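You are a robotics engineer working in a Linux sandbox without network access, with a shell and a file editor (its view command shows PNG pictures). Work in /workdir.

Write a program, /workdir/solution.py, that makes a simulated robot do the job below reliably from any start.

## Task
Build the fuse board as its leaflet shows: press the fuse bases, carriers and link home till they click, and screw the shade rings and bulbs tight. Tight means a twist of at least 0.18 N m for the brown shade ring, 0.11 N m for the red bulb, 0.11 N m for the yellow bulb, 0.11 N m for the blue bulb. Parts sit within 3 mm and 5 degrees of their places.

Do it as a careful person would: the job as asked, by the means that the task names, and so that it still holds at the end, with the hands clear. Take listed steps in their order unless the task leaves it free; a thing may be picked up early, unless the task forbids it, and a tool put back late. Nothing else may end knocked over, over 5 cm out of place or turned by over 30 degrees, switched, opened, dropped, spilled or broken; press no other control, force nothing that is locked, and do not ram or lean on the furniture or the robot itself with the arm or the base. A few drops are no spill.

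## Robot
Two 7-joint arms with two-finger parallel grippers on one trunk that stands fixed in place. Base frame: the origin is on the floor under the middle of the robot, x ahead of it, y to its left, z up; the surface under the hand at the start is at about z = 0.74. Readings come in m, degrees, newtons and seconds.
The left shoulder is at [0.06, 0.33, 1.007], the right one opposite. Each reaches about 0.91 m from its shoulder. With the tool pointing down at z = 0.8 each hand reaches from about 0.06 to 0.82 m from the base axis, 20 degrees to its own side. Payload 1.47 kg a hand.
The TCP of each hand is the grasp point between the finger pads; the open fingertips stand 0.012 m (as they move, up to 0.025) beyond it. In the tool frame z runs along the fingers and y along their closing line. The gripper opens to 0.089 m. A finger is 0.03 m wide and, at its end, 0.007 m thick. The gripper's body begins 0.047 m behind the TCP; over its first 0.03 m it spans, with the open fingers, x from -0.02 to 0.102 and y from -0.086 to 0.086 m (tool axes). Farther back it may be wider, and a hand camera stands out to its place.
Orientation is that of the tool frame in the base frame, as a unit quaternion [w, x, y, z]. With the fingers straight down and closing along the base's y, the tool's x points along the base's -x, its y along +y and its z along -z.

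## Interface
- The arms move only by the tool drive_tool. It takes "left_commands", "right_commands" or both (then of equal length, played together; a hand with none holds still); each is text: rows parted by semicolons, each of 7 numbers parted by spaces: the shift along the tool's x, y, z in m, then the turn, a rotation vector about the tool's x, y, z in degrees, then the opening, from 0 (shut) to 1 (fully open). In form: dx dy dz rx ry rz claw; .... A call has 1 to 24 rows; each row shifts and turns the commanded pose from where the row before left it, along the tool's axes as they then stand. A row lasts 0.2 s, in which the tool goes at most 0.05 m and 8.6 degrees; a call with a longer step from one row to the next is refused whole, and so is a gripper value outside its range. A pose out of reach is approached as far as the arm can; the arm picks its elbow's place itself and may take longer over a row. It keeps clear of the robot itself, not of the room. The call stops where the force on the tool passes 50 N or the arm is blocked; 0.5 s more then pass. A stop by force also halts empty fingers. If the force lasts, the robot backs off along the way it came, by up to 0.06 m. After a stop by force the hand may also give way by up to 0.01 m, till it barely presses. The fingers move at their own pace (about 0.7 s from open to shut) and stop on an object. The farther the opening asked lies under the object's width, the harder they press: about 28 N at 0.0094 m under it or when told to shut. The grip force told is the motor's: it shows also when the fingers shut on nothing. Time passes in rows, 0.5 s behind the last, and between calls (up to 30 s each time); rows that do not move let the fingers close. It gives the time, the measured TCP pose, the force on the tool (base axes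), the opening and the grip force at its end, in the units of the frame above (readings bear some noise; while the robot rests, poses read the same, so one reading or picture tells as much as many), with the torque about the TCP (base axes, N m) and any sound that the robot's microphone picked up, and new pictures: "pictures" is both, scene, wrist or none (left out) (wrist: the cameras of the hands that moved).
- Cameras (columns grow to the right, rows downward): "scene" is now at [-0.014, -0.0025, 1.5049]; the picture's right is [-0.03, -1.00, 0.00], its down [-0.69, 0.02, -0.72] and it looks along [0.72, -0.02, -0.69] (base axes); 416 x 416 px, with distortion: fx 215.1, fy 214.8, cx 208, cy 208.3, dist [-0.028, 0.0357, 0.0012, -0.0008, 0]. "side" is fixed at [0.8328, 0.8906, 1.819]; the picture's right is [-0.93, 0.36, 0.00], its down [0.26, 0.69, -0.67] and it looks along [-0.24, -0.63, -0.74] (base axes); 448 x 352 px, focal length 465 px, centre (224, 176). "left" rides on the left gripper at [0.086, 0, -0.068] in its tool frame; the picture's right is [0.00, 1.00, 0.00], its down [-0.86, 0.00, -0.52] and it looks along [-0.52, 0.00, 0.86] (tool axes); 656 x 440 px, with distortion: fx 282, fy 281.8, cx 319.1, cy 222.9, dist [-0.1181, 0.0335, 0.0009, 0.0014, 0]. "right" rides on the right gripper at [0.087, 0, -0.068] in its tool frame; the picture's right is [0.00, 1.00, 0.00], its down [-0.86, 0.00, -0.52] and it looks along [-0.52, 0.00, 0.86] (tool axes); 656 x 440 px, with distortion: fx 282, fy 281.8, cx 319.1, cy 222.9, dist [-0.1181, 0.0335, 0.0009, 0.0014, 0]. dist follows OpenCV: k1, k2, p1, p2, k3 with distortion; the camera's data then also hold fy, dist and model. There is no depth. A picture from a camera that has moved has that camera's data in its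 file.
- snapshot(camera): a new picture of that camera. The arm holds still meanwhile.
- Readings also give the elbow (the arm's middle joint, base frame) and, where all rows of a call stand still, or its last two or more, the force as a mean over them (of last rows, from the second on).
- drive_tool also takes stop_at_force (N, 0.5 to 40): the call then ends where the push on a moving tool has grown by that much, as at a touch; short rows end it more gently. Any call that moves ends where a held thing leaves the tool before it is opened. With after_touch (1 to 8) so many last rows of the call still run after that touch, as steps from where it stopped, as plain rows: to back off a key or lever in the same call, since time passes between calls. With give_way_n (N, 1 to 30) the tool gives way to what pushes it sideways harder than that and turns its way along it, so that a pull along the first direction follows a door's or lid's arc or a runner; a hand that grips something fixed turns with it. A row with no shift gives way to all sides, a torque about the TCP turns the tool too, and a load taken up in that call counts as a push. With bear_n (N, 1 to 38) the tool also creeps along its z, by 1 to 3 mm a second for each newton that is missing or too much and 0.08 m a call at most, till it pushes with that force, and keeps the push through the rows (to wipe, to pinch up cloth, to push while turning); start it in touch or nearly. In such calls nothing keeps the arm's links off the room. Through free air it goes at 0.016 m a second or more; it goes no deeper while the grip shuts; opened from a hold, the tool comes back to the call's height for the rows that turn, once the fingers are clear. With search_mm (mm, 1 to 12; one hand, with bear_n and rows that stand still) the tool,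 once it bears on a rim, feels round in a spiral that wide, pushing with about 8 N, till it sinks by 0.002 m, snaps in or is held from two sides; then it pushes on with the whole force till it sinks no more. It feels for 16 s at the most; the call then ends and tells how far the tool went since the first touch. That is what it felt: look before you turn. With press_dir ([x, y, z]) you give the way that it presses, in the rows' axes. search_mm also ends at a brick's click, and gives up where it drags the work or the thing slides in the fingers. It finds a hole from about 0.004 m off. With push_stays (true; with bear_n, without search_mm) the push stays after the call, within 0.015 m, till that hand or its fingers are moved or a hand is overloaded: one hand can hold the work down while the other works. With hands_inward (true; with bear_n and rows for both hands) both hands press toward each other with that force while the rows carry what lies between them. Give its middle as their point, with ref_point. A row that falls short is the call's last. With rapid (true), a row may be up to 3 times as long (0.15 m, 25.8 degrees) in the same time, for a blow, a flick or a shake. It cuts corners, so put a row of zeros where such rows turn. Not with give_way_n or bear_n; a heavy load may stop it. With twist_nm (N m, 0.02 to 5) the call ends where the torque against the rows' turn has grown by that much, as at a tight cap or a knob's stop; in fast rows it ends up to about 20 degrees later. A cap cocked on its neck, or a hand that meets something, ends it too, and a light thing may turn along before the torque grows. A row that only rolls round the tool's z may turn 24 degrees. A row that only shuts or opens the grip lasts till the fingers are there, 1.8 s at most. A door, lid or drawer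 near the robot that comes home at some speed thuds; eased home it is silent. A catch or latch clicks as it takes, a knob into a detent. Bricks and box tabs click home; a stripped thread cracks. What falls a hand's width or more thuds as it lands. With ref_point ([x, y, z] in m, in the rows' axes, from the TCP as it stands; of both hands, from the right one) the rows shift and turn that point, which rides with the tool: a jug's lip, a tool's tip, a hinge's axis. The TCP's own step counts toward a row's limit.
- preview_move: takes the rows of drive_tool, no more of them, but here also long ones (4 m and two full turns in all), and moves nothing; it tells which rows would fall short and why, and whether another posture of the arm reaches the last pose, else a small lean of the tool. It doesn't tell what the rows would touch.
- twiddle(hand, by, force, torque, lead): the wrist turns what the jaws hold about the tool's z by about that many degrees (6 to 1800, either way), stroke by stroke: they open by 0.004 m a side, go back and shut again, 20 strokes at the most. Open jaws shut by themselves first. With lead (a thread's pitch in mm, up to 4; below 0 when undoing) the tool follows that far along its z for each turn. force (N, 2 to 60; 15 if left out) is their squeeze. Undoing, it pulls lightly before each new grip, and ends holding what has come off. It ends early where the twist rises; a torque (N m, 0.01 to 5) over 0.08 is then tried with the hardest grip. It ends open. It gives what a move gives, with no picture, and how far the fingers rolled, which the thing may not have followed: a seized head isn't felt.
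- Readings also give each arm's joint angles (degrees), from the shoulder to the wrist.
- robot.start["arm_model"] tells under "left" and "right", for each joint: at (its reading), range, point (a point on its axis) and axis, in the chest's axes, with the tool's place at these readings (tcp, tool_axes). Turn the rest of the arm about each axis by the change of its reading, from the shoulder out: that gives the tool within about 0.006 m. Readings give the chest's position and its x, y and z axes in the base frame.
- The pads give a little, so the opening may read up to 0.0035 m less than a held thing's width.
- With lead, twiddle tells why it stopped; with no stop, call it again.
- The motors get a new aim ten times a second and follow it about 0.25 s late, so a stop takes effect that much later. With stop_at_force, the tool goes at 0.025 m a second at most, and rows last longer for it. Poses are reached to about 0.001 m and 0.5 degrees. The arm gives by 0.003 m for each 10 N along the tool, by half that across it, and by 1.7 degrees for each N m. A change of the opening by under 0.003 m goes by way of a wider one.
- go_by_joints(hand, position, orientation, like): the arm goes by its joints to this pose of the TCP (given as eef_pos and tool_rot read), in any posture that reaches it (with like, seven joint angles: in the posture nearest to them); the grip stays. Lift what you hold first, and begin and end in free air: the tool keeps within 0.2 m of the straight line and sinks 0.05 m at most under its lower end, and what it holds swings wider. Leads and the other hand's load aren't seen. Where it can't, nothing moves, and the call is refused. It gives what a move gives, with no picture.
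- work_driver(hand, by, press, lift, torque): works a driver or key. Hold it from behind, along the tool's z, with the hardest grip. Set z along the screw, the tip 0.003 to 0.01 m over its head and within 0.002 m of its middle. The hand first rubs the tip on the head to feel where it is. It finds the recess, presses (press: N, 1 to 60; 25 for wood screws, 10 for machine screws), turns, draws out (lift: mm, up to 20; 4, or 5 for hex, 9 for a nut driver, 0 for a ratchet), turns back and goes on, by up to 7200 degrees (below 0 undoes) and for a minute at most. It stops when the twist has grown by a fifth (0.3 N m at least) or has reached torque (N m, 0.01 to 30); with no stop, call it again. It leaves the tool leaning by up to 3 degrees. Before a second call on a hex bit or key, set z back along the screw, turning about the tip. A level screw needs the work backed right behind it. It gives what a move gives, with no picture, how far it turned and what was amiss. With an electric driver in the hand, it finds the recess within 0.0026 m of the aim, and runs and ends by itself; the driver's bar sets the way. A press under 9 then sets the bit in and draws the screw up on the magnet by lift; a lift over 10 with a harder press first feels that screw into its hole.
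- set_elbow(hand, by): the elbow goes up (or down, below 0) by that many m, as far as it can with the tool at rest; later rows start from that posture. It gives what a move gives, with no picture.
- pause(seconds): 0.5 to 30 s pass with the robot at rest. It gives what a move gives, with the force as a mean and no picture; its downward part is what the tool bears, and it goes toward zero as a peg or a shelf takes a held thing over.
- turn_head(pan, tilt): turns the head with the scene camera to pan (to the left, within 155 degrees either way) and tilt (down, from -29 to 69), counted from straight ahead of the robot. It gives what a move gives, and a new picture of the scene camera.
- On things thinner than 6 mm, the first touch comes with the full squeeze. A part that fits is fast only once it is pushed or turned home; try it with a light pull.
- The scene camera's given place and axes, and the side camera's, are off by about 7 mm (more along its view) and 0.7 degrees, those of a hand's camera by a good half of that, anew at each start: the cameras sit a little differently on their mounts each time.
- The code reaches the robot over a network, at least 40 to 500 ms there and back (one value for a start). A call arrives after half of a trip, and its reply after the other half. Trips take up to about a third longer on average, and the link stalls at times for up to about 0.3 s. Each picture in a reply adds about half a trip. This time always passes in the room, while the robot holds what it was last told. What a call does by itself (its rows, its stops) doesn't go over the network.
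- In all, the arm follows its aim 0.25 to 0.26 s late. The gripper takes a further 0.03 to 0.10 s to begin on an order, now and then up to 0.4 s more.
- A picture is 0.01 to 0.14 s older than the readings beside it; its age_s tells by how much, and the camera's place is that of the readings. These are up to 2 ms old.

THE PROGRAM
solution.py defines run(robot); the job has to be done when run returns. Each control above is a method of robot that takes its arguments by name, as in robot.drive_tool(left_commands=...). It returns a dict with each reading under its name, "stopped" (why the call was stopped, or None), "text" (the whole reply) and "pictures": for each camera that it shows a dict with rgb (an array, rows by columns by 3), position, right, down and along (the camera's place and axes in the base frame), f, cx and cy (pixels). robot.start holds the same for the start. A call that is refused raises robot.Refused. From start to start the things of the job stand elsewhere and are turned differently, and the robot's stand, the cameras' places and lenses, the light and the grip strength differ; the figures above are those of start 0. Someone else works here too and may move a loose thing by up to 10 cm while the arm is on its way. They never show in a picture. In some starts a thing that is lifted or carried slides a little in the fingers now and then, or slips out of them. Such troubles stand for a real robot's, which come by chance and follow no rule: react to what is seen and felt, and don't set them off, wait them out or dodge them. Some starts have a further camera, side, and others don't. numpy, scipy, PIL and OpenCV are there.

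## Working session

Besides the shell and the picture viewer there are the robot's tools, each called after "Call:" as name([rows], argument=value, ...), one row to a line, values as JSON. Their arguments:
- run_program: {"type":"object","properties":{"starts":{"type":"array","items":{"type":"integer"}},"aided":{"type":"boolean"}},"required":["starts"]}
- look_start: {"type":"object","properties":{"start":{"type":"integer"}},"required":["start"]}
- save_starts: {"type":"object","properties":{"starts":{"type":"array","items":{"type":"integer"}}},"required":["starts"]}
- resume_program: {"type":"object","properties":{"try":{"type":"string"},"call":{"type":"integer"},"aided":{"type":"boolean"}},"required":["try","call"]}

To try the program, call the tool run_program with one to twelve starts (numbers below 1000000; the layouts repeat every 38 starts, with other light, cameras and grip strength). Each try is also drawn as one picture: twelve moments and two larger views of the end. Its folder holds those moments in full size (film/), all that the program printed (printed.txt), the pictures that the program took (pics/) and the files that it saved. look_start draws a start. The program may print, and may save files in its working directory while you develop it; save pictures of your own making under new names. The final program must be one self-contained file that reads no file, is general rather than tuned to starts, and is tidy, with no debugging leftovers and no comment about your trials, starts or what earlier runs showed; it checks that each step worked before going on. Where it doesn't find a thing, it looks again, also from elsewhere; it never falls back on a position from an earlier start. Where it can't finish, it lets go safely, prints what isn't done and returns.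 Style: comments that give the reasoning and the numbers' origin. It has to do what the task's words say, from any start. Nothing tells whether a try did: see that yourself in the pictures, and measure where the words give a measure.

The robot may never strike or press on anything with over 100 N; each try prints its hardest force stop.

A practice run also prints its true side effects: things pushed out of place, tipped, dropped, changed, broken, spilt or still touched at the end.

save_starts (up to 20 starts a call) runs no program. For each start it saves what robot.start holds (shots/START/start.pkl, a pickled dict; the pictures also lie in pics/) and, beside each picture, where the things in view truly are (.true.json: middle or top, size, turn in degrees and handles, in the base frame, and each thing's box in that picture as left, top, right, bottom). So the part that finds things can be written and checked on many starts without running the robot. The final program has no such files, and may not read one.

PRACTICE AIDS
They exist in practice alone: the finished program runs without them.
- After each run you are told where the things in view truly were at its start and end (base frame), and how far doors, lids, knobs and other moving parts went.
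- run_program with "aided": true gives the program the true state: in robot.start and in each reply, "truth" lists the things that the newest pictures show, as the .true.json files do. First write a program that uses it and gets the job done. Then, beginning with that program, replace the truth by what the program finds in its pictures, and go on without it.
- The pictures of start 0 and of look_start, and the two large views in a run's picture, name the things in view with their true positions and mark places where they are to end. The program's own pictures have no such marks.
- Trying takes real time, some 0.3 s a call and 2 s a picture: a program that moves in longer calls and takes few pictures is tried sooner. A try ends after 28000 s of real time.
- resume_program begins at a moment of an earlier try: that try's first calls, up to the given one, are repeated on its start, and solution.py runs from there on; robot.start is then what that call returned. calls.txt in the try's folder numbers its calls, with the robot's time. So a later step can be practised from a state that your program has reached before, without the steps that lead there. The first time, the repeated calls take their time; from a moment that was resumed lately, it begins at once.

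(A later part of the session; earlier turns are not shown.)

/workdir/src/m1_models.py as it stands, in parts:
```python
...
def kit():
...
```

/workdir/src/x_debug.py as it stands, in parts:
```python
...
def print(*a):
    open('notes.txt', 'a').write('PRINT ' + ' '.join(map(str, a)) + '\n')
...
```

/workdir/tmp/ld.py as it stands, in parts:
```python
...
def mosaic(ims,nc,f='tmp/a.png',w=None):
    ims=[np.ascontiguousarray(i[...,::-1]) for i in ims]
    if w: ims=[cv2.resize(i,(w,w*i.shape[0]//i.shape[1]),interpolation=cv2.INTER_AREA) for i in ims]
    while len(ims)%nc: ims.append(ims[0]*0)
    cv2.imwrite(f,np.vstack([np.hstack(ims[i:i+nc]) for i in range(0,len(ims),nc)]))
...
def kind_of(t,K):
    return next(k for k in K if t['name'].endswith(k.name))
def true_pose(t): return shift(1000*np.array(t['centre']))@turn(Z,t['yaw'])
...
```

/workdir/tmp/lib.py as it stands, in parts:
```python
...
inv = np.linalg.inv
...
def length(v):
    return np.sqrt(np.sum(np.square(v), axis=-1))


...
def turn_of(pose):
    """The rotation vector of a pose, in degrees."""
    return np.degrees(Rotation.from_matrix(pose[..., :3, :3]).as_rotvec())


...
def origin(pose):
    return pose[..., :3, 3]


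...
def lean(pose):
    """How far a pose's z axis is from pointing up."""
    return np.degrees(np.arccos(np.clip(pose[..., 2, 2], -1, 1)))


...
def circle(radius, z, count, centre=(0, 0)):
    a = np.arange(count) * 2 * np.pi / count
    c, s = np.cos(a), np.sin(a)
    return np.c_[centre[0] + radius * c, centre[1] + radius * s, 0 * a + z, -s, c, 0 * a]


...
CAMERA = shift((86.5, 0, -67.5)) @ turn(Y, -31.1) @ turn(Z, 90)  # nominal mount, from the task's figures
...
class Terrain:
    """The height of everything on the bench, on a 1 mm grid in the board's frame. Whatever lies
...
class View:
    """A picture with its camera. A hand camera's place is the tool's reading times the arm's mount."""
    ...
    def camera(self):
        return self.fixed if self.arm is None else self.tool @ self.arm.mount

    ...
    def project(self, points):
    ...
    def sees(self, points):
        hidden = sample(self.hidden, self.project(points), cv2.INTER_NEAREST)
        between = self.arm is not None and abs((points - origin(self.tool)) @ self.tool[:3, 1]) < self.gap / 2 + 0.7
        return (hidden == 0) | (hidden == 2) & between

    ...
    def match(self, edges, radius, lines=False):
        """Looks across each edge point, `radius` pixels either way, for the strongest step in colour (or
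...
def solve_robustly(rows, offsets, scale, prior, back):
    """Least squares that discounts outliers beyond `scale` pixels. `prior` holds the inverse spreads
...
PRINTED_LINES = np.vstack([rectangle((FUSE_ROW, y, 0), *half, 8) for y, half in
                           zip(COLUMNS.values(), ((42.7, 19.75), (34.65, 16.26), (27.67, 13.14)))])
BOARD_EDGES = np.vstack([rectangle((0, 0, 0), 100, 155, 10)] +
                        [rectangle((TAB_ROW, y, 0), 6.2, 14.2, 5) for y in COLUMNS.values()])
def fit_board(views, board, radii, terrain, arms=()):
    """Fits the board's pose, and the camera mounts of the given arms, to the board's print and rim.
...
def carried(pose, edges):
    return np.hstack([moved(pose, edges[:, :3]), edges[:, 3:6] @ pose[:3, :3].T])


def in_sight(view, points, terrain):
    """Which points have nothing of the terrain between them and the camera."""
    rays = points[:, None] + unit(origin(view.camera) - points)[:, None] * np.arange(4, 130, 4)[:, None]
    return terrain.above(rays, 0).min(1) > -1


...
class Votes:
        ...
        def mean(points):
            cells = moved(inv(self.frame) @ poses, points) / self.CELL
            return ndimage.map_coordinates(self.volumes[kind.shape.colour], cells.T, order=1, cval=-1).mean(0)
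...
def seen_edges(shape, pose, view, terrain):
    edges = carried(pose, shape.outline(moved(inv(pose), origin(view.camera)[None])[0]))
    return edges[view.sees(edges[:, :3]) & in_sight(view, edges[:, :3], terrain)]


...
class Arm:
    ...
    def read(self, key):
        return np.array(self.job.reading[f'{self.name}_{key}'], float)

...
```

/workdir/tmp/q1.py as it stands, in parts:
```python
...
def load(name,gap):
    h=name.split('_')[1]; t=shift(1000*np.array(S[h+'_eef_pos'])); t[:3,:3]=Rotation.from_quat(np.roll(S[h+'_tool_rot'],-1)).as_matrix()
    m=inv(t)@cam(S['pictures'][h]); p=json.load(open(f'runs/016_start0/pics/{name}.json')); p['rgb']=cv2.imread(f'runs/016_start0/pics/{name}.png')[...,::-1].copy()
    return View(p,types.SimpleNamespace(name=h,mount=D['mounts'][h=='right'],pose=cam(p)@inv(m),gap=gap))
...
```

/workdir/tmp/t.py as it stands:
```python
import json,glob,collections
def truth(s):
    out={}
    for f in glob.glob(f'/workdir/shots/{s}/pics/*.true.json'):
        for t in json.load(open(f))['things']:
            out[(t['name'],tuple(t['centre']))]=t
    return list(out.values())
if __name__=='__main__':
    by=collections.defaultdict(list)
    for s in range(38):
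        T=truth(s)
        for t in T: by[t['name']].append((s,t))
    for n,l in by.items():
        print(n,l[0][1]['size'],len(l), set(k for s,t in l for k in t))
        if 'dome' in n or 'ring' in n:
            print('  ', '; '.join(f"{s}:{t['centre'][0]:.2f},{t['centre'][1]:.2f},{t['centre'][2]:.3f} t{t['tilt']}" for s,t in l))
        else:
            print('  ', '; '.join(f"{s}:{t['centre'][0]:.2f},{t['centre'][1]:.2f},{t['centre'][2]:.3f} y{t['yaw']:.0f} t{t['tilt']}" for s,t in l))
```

View /workdir/tmp/a.png

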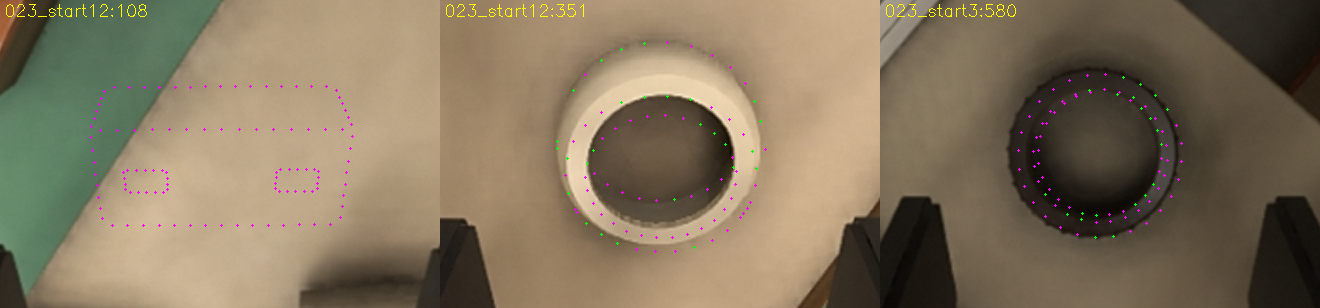

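```bash
cd /workdir; cat > tmp/c3.py <<'E'
exec(open('tmp/lib.py').read()); exec(open('tmp/ld.py').read())
import glob,re
def views_of(dr,count=24):
    fs=sorted(glob.glob(dr+'/v*.pk'),key=lambda f:int(re.findall(r'v(\d+)',f)[-1]))[:count]; arms={}; V=[]
    for f in fs:
        d=pickle.load(open(f,'rb')); a=arms.setdefault(d['hand'],types.SimpleNamespace(name=d['hand'],mount=CAMERA))
        a.pose,a.gap=d['tool'],d['gap']; p=dict(d['pic']); p['rgb']=cv2.imdecode(p['png'],1); V.append(View(p,a)); V[-1].d=d
    return V,[arms['left'],arms['right']]
def show(V,board,ter):
    ims=[]
    for v in V:
        im=v.rgb.copy()
        for e,l in ((PRINTED_LINES,True),(BOARD_EDGES,False)):
            e=carried(board,e); e=e[v.sees(e[:,:3])&in_sight(v,e[:,:3],ter)]
            if len(e)<3: continue
            sl,o,st=v.match(e,3,l)
            for p,oo,s in zip(v.project(e[:,:3]),o,st): cv2.circle(im,tuple(np.round(p).astype(int)),1,(0,255,0) if abs(oo)<0.7 and s>5 else (255,0,255),-1)
        ims.append(im[:400,100:560])
    mosaic(ims,4,w=330)
if __name__=='__main__' and len(sys.argv)>1 and sys.argv[1][:4]=='runs':
  for dr in sys.argv[1:]:
    V,arms=views_of(dr); last=V[-1].d; board=last['board']
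    for a in arms: a.mount=[v for v in V if v.arm is a][-1].d['mount']; m=inv(CAMERA)@a.mount; print(a.name,origin(m),turn_of(m))
    ter=Terrain(board); print('board',origin(board),turn_of(board)); show(V[:8],board,ter)
    for v in V[:8]: print(v.arm.name,origin(inv(board)@v.camera).round(),v.camera[:3,2],v.camera[:3,0], round(fit_board([v],board,(2,),ter)[1],2))
    for i in range(3):
        board,share=fit_board(V[:8],board,(6,4,3,2,2),ter,arms); print(origin(board),share,[np.r_[origin(inv(CAMERA)@a.mount),turn_of(inv(CAMERA)@a.mount)] for a in arms])
E
python3 tmp/c3.py runs/023_start0 runs/023_start3
```

```text
left [1.57 4.76 8.62] [ 0.06 -0.05  0.01]
right [0.35 5.12 7.17] [ 0.25 -0.43 -0.06]
board [633.15   5.29 781.63] [ 0.    0.   -0.18]
left [-108.    8.  218.] [ 0.24 -0.2  -0.95] [ 0.92 -0.26  0.28] 0.97
left [-16. 105. 220.] [-0.15 -0.5  -0.85] [ 0.71 -0.66  0.26] 0.98
left [ 20.  35. 219.] [-0.34  0.07 -0.94] [-0.52 -0.85  0.13] 0.92
left [-69. -29. 220.] [ 0.34  0.41 -0.85] [-0.85  0.51 -0.09] 0.95
right [-85. -14. 219.] [ 0.25  0.2  -0.95] [-0.92 -0.26 -0.29] 0.97
right [ -19. -104.  221.] [-0.14  0.5  -0.85] [-0.71 -0.65 -0.27] 0.94
right [ 20. -34. 220.] [-0.35 -0.06 -0.94] [ 0.51 -0.85 -0.14] 0.98
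right [-70.  34. 222.] [ 0.33 -0.42 -0.85] [0.86 0.51 0.08] 0.97
[633.15   5.28 781.62] 0.9617250673854447 [array([ 1.57,  4.77,  8.63,  0.06, -0.04,  0.01]), array([ 0.35,  5.12,  7.17,  0.25, -0.43, -0.06])]
[633.14   5.28 781.62] 0.9617250673854447 [array([ 1.56,  4.76,  8.62,  0.06, -0.04,  0.01]), array([ 0.35,  5.12,  7.17,  0.25, -0.43, -0.06])]
[633.14   5.28 781.63] 0.9611859838274932 [array([ 1.56,  4.77,  8.62,  0.06, -0.04,  0.01]), array([ 0.34,  5.12,  7.17,  0.25, -0.43, -0.06])]
left [ 1.4  -0.98  2.37] [-0.31 -0.5   1.12]
right [-1.42  5.22 -0.34] [ 0.3  -0.09  0.5 ]
board [683.19   5.16 781.11] [ 0.    0.   -0.53]
left [-93.  10. 225.] [ 0.23 -0.2  -0.95] [ 0.92 -0.28  0.28] 0.97
left [-13. 108. 224.] [-0.16 -0.5  -0.85] [ 0.7  -0.67  0.26] 0.98
left [ 24.  28. 224.] [-0.34  0.08 -0.94] [-0.53 -0.84  0.13] 0.93
left [-75. -41. 223.] [ 0.35  0.41 -0.84] [-0.84  0.53 -0.09] 0.94
right [-84. -15. 227.] [ 0.24  0.2  -0.95] [-0.93 -0.25 -0.28] 0.97
right [ -17. -107.  228.] [-0.14  0.5  -0.85] [-0.72 -0.65 -0.26] 0.93
right [ 21. -31. 227.] [-0.35 -0.07 -0.94] [ 0.51 -0.85 -0.13] 0.98
right [-75.  35. 227.] [ 0.33 -0.41 -0.85] [0.86 0.5  0.09] 0.95
[683.19   5.16 781.12] 0.9536741214057508 [array([ 1.4 , -0.96,  2.36, -0.3 , -0.5 ,  1.13]), array([-1.4 ,  5.2 , -0.34,  0.3 , -0.09,  0.51])]
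[683.19   5.16 781.12] 0.9542066027689031 [array([ 1.41, -0.96,  2.37, -0.3 , -0.5 ,  1.12]), array([-1.4 ,  5.2 , -0.34,  0.3 , -0.09,  0.51])]
[683.19   5.16 781.12] 0.9531416400425985 [array([ 1.41, -0.97,  2.37, -0.3 , -0.5 ,  1.12]), array([-1.4 ,  5.2 , -0.34,  0.3 , -0.09,  0.51])]
```

View /workdir/tmp/a.png

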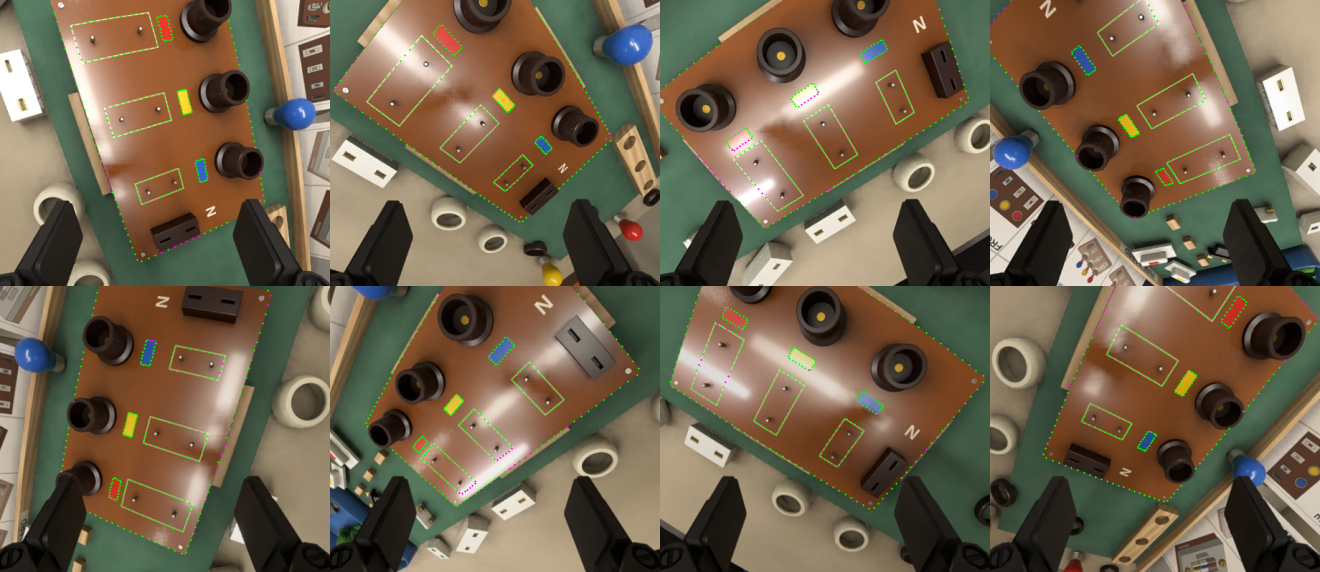

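```bash
cd /workdir; cat > tmp/c4.py <<'E'
exec(open('tmp/c3.py').read().split("if __name__")[0])
K=kit()
for dr in sys.argv[1:]:
    V,arms=views_of(dr); last=V[-1].d; board=last['board']
    for a in arms: a.mount=[v for v in V if v.arm is a][-1].d['mount']
    ter=Terrain(board); T={}
    for v in V:
        for t in v.d['truth'] or []:
            if t.get('tilt',0)==0 and any(t['name'].endswith(k.name) for k in K): T[t['name'],round(t['centre'][0],2),round(t['centre'][1],2)]=t
    print(dr,len(T))
    for v in V:
        rows,offs=[],[]
        for t in T.values():
            k=kind_of(t,K); e=seen_edges(k.shape,true_pose(t),v,ter)
            if len(e)<10 or length(origin(v.camera)-1000*np.array(t['centre']))>450: continue
            sl,o,st=v.match(e,4); c=v.camera
            r=-np.radians(np.cross(e[:,:3]-origin(c),sl)@c[:3,:3]); rows.append(r[st>6]); offs.append(o[st>6])
        if rows:
            step,rest=solve_robustly(np.vstack(rows),np.concatenate(offs),0.5,np.ones(3),0)
            print(v.arm.name,origin(v.camera).round(),'turn',step,'n',len(rest),'agree before',np.mean(abs(np.concatenate(offs))<0.8).round(2),'after',np.mean(abs(rest)<0.8).round(2), 'lean',(180-lean(v.tool)).round())
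E
python3 tmp/c4.py runs/023_start3 runs/023_start0
```

```text
runs/023_start3 9
left [ 590.   16. 1006.] turn [-0.05  0.13 -0.44] n 211 agree before 0.25 after 0.61 lean 29.0
left [ 671.  113. 1005.] turn [-0.15  0.18 -0.35] n 232 agree before 0.25 after 0.78 lean 15.0
left [ 708.   33. 1005.] turn [-0.04  0.27 -0.49] n 201 agree before 0.19 after 0.76 lean 14.0
left [ 607.  -35. 1004.] turn [ 0.04  0.17 -0.39] n 164 agree before 0.23 after 0.7 lean 6.0
right [ 599.   -9. 1008.] turn [-0.01  0.02 -0.55] n 101 agree before 0.23 after 0.78 lean 29.0
right [ 666. -101. 1009.] turn [-0.07  0.13 -0.4 ] n 217 agree before 0.42 after 0.8 lean 16.0
right [ 704.  -26. 1008.] turn [-0.04  0.13 -0.43] n 278 agree before 0.33 after 0.74 lean 14.0
right [ 609.   41. 1008.] turn [-0.13  0.1  -0.47] n 150 agree before 0.3 after 0.79 lean 5.0
right [ 472.  -73. 1031.] turn [-0.03  0.12 -0.39] n 200 agree before 0.42 after 0.7 lean 19.0
right [ 471. -243. 1031.] turn [-0.11  0.05 -0.44] n 264 agree before 0.47 after 0.75 lean 19.0
right [ 489. -404. 1031.] turn [-0.08  0.04 -0.43] n 202 agree before 0.36 after 0.83 lean 19.0
right [ 621. -244. 1031.] turn [-0.05  0.23 -0.45] n 427 agree before 0.35 after 0.76 lean 18.0
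right [ 629. -413. 1031.] turn [-0.1   0.18 -0.31] n 258 agree before 0.47 after 0.76 lean 19.0
right [ 779. -415. 1031.] turn [-0.1   0.23 -0.36] n 272 agree before 0.35 after 0.73 lean 19.0
right [ 780. -268. 1031.] turn [-0.05  0.14 -0.37] n 330 agree before 0.3 after 0.72 lean 19.0
right [ 792. -107. 1030.] turn [-0.01  0.15 -0.46] n 208 agree before 0.25 after 0.8 lean 19.0
left [ 514.   27. 1031.] turn [-0.02  0.1  -0.81] n 102 agree before 0.52 after 0.68 lean 19.0
left [ 515.  187. 1031.] turn [-0.02  0.07 -0.56] n 231 agree before 0.39 after 0.73 lean 19.0
left [ 517.  346. 1031.] turn [ 0.1   0.02 -0.52] n 89 agree before 0.11 after 0.7 lean 19.0
left [ 657.  385. 1031.] turn [ 0.2   0.19 -0.6 ] n 144 agree before 0.41 after 0.69 lean 19.0
left [ 656.  226. 1031.] turn [ 0.04  0.09 -0.41] n 251 agree before 0.41 after 0.75 lean 19.0
left [ 796.  363. 1031.] turn [-0.02  0.16 -0.58] n 90 agree before 0.87 after 0.87 lean 19.0
left [ 795.  214. 1031.] turn [-0.07  0.15 -0.43] n 249 agree before 0.39 after 0.76 lean 20.0
left [ 794.   54. 1031.] turn [ 0.04  0.14 -0.42] n 56 agree before 0.36 after 0.79 lean 19.0
runs/023_start0 10
left [ 525.   13. 1000.] turn [ 0.02  0.08 -0.05] n 236 agree before 0.73 after 0.82 lean 29.0
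left [ 618.  111. 1002.] turn [-0.02  0.11 -0.03] n 292 agree before 0.67 after 0.77 lean 16.0
left [ 653.   40. 1001.] turn [ 0.08  0.02 -0.07] n 274 agree before 0.6 after 0.69 lean 14.0
left [ 564.  -24. 1002.] turn [ 0.06  0.02 -0.19] n 90 agree before 0.53 after 0.72 lean 5.0
right [ 548.   -8. 1000.] turn [-0.07  0.01 -0.22] n 47 agree before 0.43 after 0.64 lean 29.0
right [ 614.  -99. 1002.] turn [ 0.15 -0.08 -0.02] n 112 agree before 0.47 after 0.88 lean 15.0
right [ 653.  -28. 1001.] turn [0.09 0.11 0.05] n 217 agree before 0.56 after 0.74 lean 14.0
right [ 563.   39. 1004.] turn [-0.1   0.11 -0.06] n 280 agree before 0.58 after 0.76 lean 5.0
right [ 423.  -74. 1032.] turn [ 0.05  0.11 -0.04] n 261 agree before 0.61 after 0.75 lean 19.0
right [ 422. -244. 1032.] turn [ 0.03  0.06 -0.04] n 269 agree before 0.77 after 0.81 lean 19.0
right [ 442. -405. 1031.] turn [ 0.09  0.15 -0.18] n 177 agree before 0.59 after 0.8 lean 19.0
right [ 573. -244. 1031.] turn [-0.05  0.13 -0.15] n 381 agree before 0.63 after 0.77 lean 19.0
right [ 581. -413. 1032.] turn [-0.02  0.05 -0.12] n 320 agree before 0.77 after 0.84 lean 19.0
right [ 732. -415. 1032.] turn [ 0.05  0.16 -0.13] n 333 agree before 0.5 after 0.73 lean 19.0
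right [ 732. -266. 1032.] turn [ 0.01  0.09 -0.13] n 319 agree before 0.62 after 0.71 lean 19.0
right [ 742. -106. 1031.] turn [ 0.02  0.03 -0.15] n 344 agree before 0.68 after 0.76 lean 19.0
left [ 463.   25. 1031.] turn [ 0.01  0.02 -0.21] n 75 agree before 0.57 after 0.71 lean 19.0
left [ 464.  186. 1031.] turn [ 0.01  0.08 -0.  ] n 207 agree before 0.73 after 0.77 lean 19.0
left [ 465.  345. 1032.] turn [ 0.04  0.05 -0.17] n 224 agree before 0.71 after 0.72 lean 19.0
left [ 605.  385. 1032.] turn [ 0.07 -0.05  0.03] n 231 agree before 0.68 after 0.68 lean 19.0
left [ 603.  226. 1032.] turn [ 0.1   0.07 -0.07] n 233 agree before 0.64 after 0.72 lean 19.0
left [ 744.  365. 1032.] turn [ 0.09 -0.01 -0.04] n 193 agree before 0.69 after 0.89 lean 19.0
left [ 744.  215. 1031.] turn [ 0.1   0.   -0.06] n 53 agree before 0.57 after 0.7 lean 19.0
left [ 743.   56. 1031.] turn [ 0.08 -0.05 -0.09] n 17 agree before 0.76 after 0.88 lean 19.0
```

```bash
cd /workdir; cat > tmp/c4.py <<'E'
exec(open('tmp/c3.py').read().split("if __name__")[0])
K=kit()
def err(V,arms,T,ter):
    out=[]
    for a in arms:
        rows,offs=[],[]
        for v in [v for v in V if v.arm is a]:
          for t in T.values():
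            k=kind_of(t,K); e=seen_edges(k.shape,true_pose(t),v,ter)
            if len(e)<10 or length(origin(v.camera)-1000*np.array(t['centre']))>450: continue
            sl,o,st=v.match(e,4); c=v.camera
            r=-np.radians(np.cross(e[:,:3]-origin(c),sl)@c[:3,:3]); rows.append(r[st>6]); offs.append(o[st>6])
        step,rest=solve_robustly(np.vstack(rows),np.concatenate(offs),0.5,np.ones(3),0); out.append(np.r_[step,np.mean(abs(np.concatenate(offs))<0.8)])
    return out
for dr in sys.argv[1:]:
    V,arms=views_of(dr); last=V[-1].d; board=last['board']
    for a in arms: a.mount=[v for v in V if v.arm is a][-1].d['mount']
    ter=Terrain(board); T={}
    for v in V:
        for t in v.d['truth'] or []:
            if t.get('tilt',0)==0 and any(t['name'].endswith(k.name) for k in K): T[t['name'],round(t['centre'][0],2),round(t['centre'][1],2)]=t
    print(dr,origin(board),turn_of(board)[2].round(2),*err(V,arms,T,ter))
    board,share=fit_board(V,board,(4,3,2,2),ter,arms)
    print('     all',round(share,2),origin(board),turn_of(board)[2].round(2),*err(V,arms,T,ter))
E
python3 tmp/c4.py runs/023_start*
```

```text
runs/023_start0 [633.15   5.29 781.63] -0.18 [ 0.03  0.04 -0.11  0.67] [ 0.01  0.08 -0.11  0.62]
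     all 0.94 [633.08   5.23 781.77] -0.01 [0.07 0.03 0.05 0.7 ] [0.01 0.02 0.03 0.71]
runs/023_start12 [583.13   5.19 781.8 ] -0.13 [ 0.03  0.04 -0.11  0.67] [ 0.01  0.04 -0.13  0.64]
     all 0.96 [583.09   5.19 781.84] 0.01 [ 0.03  0.03 -0.01  0.72] [-0.    0.02  0.02  0.73]
runs/023_start27 [633.05 -44.88 782.11] 0.0 [ 0.06 -0.03  0.01  0.68] [ 0.03  0.01 -0.01  0.73]
     all 0.95 [633.07 -44.91 781.93] 0.03 [ 0.05 -0.02 -0.02  0.71] [-0.    0.01  0.02  0.76]
runs/023_start3 [683.19   5.16 781.11] -0.53 [-0.04  0.12 -0.46  0.34] [-0.06  0.14 -0.42  0.36]
     all 0.92 [683.13   5.24 781.24] 0.01 [0.   0.03 0.02 0.64] [-0.04  0.01 -0.01  0.7 ]
runs/023_start5 [633.06   5.22 781.58] 0.08 [-0.02 -0.03  0.01  0.71] [-0.03 -0.04 -0.    0.76]
     all 0.93 [633.03   5.15 781.73] 0.05 [0.02 0.03 0.06 0.7 ] [-0.05  0.01  0.01  0.77]
runs/023_start6 [633.    55.25 781.33] 0.19 [-0.03 -0.01  0.1   0.68] [-0.02 -0.04  0.16  0.68]
     all 0.93 [632.96  55.17 781.5 ] 0.01 [ 0.01  0.04 -0.03  0.71] [-0.05  0.01  0.01  0.76]
```

```bash
cd /workdir; sed -n '/^165 /,/^173 /p' runs/023_start27/replies.txt | cut -c1-420; grep -h -o "heard[^|]*" runs/023_start*/replies.txt | sort | uniq -c;  sed -n '/^308 /,/^312 /p' runs/023_start12/replies.txt | cut -c1-520
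```

```text
165 drive_tool {'stop_at_force': 4} time_s: 278.4 | left joints allow a turn about the tool's z of: [90.0, -260.0]
      way [ -0.35  -0.67 -12.62] n 1 err [0.65 0.37 0.02] [ 0.09 -0.08 -0.02] F [-0.4  0.4 -0.6] T [-0.01 -0.01  0.03] gap 34.2
166 drive_tool {'stop_at_force': 3} time_s: 283.9 | left joints allow a turn about the tool's z of: [90.0, -260.0]
      way [ -0.65  -0.37 -18.52] n 1 err [-0.45  0.47  0.82] [ 0.09 -0.08 -0.02] F [-0.2  0.  -0.2] T [-0.01 -0.01  0.  ] gap 34.2
167 drive_tool {'bear_n': 12, 'press_dir': [-0.5661986464884472, 0.0013513094188267738, 0.8242677154162382]} time_s: 286.2 | left joints allow a turn about the tool's z of: [140.0, -270.0]
      way [ 0.45 -0.47 -0.82] n 8 err [ 0.95 -0.63 -0.48] [-0.56 -0.26 -0.05] F [-2.4  2.4 10.6] T [-0.05  0.19 -0.08] gap 34.2
168 drive_tool {'bear_n': 22, 'press_dir': [-0.5754043173804031, 0.004469217936807601, 0.8178568931243573]} time_s: 288.4 | left joints allow a turn about the tool's z of: [140.0, -270.0]
      way [0. 0. 0.] n 8 err [ 1.   0.1 -0.3] [-0.54 -0.07 -0.23] F [-5.2  4.  21.8] T [-0.11  0.35 -0.1 ] gap 34.2
169 drive_tool {'bear_n': 32, 'press_dir': [-0.583030466729691, 0.00577222230558766, 0.8124297854674052]} time_s: 290.7 | left joints allow a turn about the tool's z of: [80.0, -270.0]
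      way [0. 0. 0.] n 8 err [ 1.  -0.6 -0.2] [-0.49 -0.13  0.13] F [-7.3  8.  31.2] T [-0.15  0.52 -0.13] gap 34.2
170 drive_tool {'stop_at_force': 20} time_s: 291.9 | left joints allow a turn about the tool's z of: [140.0, -270.0] | stopped in row 3 (left hand): the force on the tool changed by as much as was asked; the commanded pose now lies on the row's line, as far along as the tool got
      way [ 0.    0.   31.98] n 1 err [  1.1   -0.3  -31.78] [ 0.26  0.   -0.26] F [-0.7  0.1  1.2] T [ 0.01  0.03 -0.05] gap 34.2
171 drive_tool {} time_s: 292.9 | left joints allow a turn about the tool's z of: [140.0, -270.0]
      way [0. 0. 0.] n 1 err [-0.1  0.  -0.5] [ 0. -0. -0.] F [ 0.3  0.1 -0.1] T [ 0.01 -0.01 -0.04] gap 41.0
172 drive_tool {} time_s: 294.8 | left joints allow a turn about the tool's z of: [80.0, -270.0]
      way [-0.14 29.32 40.5 ] n 1 err [-0.76  0.78 -0.3 ] [ 0. -0. -0.] F [ 0.4 -0.5 -0.3] T [-0.01  0.02  0.  ] gap 41.0
173 go_by_joints {'hand': 'left'} time_s: 296.4
      1 heard: pop
     21 heard: snap
     19 heard: snap 
308 drive_tool {'stop_at_force': 4} time_s: 555.3 | right joints allow a turn about the tool's z of: [190.0, -190.0]
      way [  0.26  -0.3  -12.17] n 1 err [ 0.24 -0.1   0.17] [-0.09  0.06 -0.05] F [ 0.  -0.9  0.1] T [ 0.03 -0.01  0.  ] gap 56.1
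309 drive_tool {'stop_at_force': 2} time_s: 561.0 | right joints allow a turn about the tool's z of: [190.0, -190.0] | stopped in row 24 (right hand): the force on the tool changed by as much as was asked; the commanded pose now lies on the row's line, as far along as the tool got
      way [ -0.24   0.1  -47.67] n 1 err [ 1.14  0.8  29.17] [ 0.02  0.08 -0.04] F [ 0.5  0.7 -0.1] T [0.05 0.02 0.03] gap 56.1
310 drive_tool {'bear_n': 4, 'press_dir': [-0.17347499725134688, 0.001289368209577299, 0.9848374296594669], 'search_mm': 3} time_s: 567.3 | right joints allow a turn about the tool's z of: [190.0, -190.0] | the right tool went since the first touch: [-0.004, -0.0022, -0.0129] | stopped in row 2 (right hand): it sank and bears again, or is held from two sides; the commanded pose is now the measured one
      way [0. 0. 0.] n 2 err [ -3.6  -2.  -12.8] [ 0.35 -0.39 -0.07] F [0.1 0.3 0.2] T [ 0.08 -0.05 -0.01] gap 55.5
311 drive_tool {'stop_at_force': 20} time_s: 572.6 | right joints allow a turn about the tool's z of: [190.0, -190.0]
      way [ 0.    0.   43.63] n 1 err [ 0.6   0.4  -1.43] [-0.04  0.11  0.11] F [ 0.1  1.1 -0.8] T [-0.03 -0.01  0.05] gap 55.5
312 go_by_joints {'hand': 'right'} time_s: 574.4
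```

```bash
cd /workdir; grep -B3 -A3 "heard: pop" runs/023_start*/replies.txt | cut -c1-330; sed -n '/^295 /,/^300 /p' runs/023_start0/replies.txt | cut -c1-320
```

```text
runs/023_start3/replies.txt-      way [0. 0. 0.] n 8 err [ 0.6 -0.1 -4.1] [0.09 0.09 0.07] F [-4.1  1.3 11.3] T [-0.02  0.12  0.01] gap 43.1
runs/023_start3/replies.txt-278 drive_tool {'bear_n': 22, 'press_dir': [-0.15925185890791477, 0.0020870545642823757, 0.9872357821906678]} time_s: 430.0 | left joints allow a turn about the tool's z of: [130.0, -270.0] | heard: snap
runs/023_start3/replies.txt-      way [0. 0. 0.] n 8 err [ 0.1  0.4 -4.2] [-0.17  0.16 -0.09] F [-8.6  3.8 21.1] T [-0.1   0.35 -0.01] gap 43.1
runs/023_start3/replies.txt:279 drive_tool {} time_s: 431.4 | left joints allow a turn about the tool's z of: [100.0, -270.0] | heard: pop
runs/023_start3/replies.txt-      way [0. 0. 0.] n 1 err [ 0.7  0.2 -0.5] [0.01 0.01 0.08] F [-0.1 -0.7  0.5] T [-0.01  0.03  0.02] gap 49.6
runs/023_start3/replies.txt-280 drive_tool {} time_s: 432.9 | left joints allow a turn about the tool's z of: [100.0, -270.0]
runs/023_start3/replies.txt-      way [ 0.1   8.1  49.34] n 1 err [ -1.7   -0.   -15.44] [ 0.4  -0.24  0.02] F [-0.1  0.7  0.2] T [-0.03 -0.03  0.02] gap 49.6
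295 drive_tool {'bear_n': 12, 'press_dir': [-0.003999980000100001, -0.0019999900000500005, 0.9999900000500002]} time_s: 536.6 | left joints allow a turn about the tool's z of: [220.0, -160.0]
      way [0. 0. 0.] n 8 err [ 0.  -0.5 -4.6] [-0.    0.11 -0.  ] F [-4.4  2.5 10.8] T [0.18 0.19 0.05] gap 13.8
296 drive_tool {'bear_n': 22, 'press_dir': [-0.0019999960000080005, -0.0019999960000080005, 0.9999960000080003]} time_s: 539.0 | left joints allow a turn about the tool's z of: [220.0, -160.0] | heard: snap
      way [0. 0. 0.] n 8 err [ 0.1 -0.3 -4.1] [-0.11 -0.11  0.  ] F [-8.7  5.7 23.4] T [0.25 0.35 0.09] gap 13.8
297 drive_tool {} time_s: 540.5 | left joints allow a turn about the tool's z of: [220.0, -160.0]
      way [0. 0. 0.] n 1 err [0.  0.  0.1] [ 0.  0. -0.] F [0.6 0.4 0.1] T [ 0.02  0.   -0.01] gap 21.2
298 drive_tool {} time_s: 542.3 | left joints allow a turn about the tool's z of: [220.0, -160.0]
      way [-0.2  0.2 50. ] n 1 err [ -0.6   0.3 -15.1] [ 0.11  0.11 -0.  ] F [-0.1  1.1  0.5] T [-0.01  0.02 -0.02] gap 21.2
299 go_by_joints {'hand': 'left'} time_s: 544.1
300 go_by_joints {'hand': 'left'} time_s: 546.1
```

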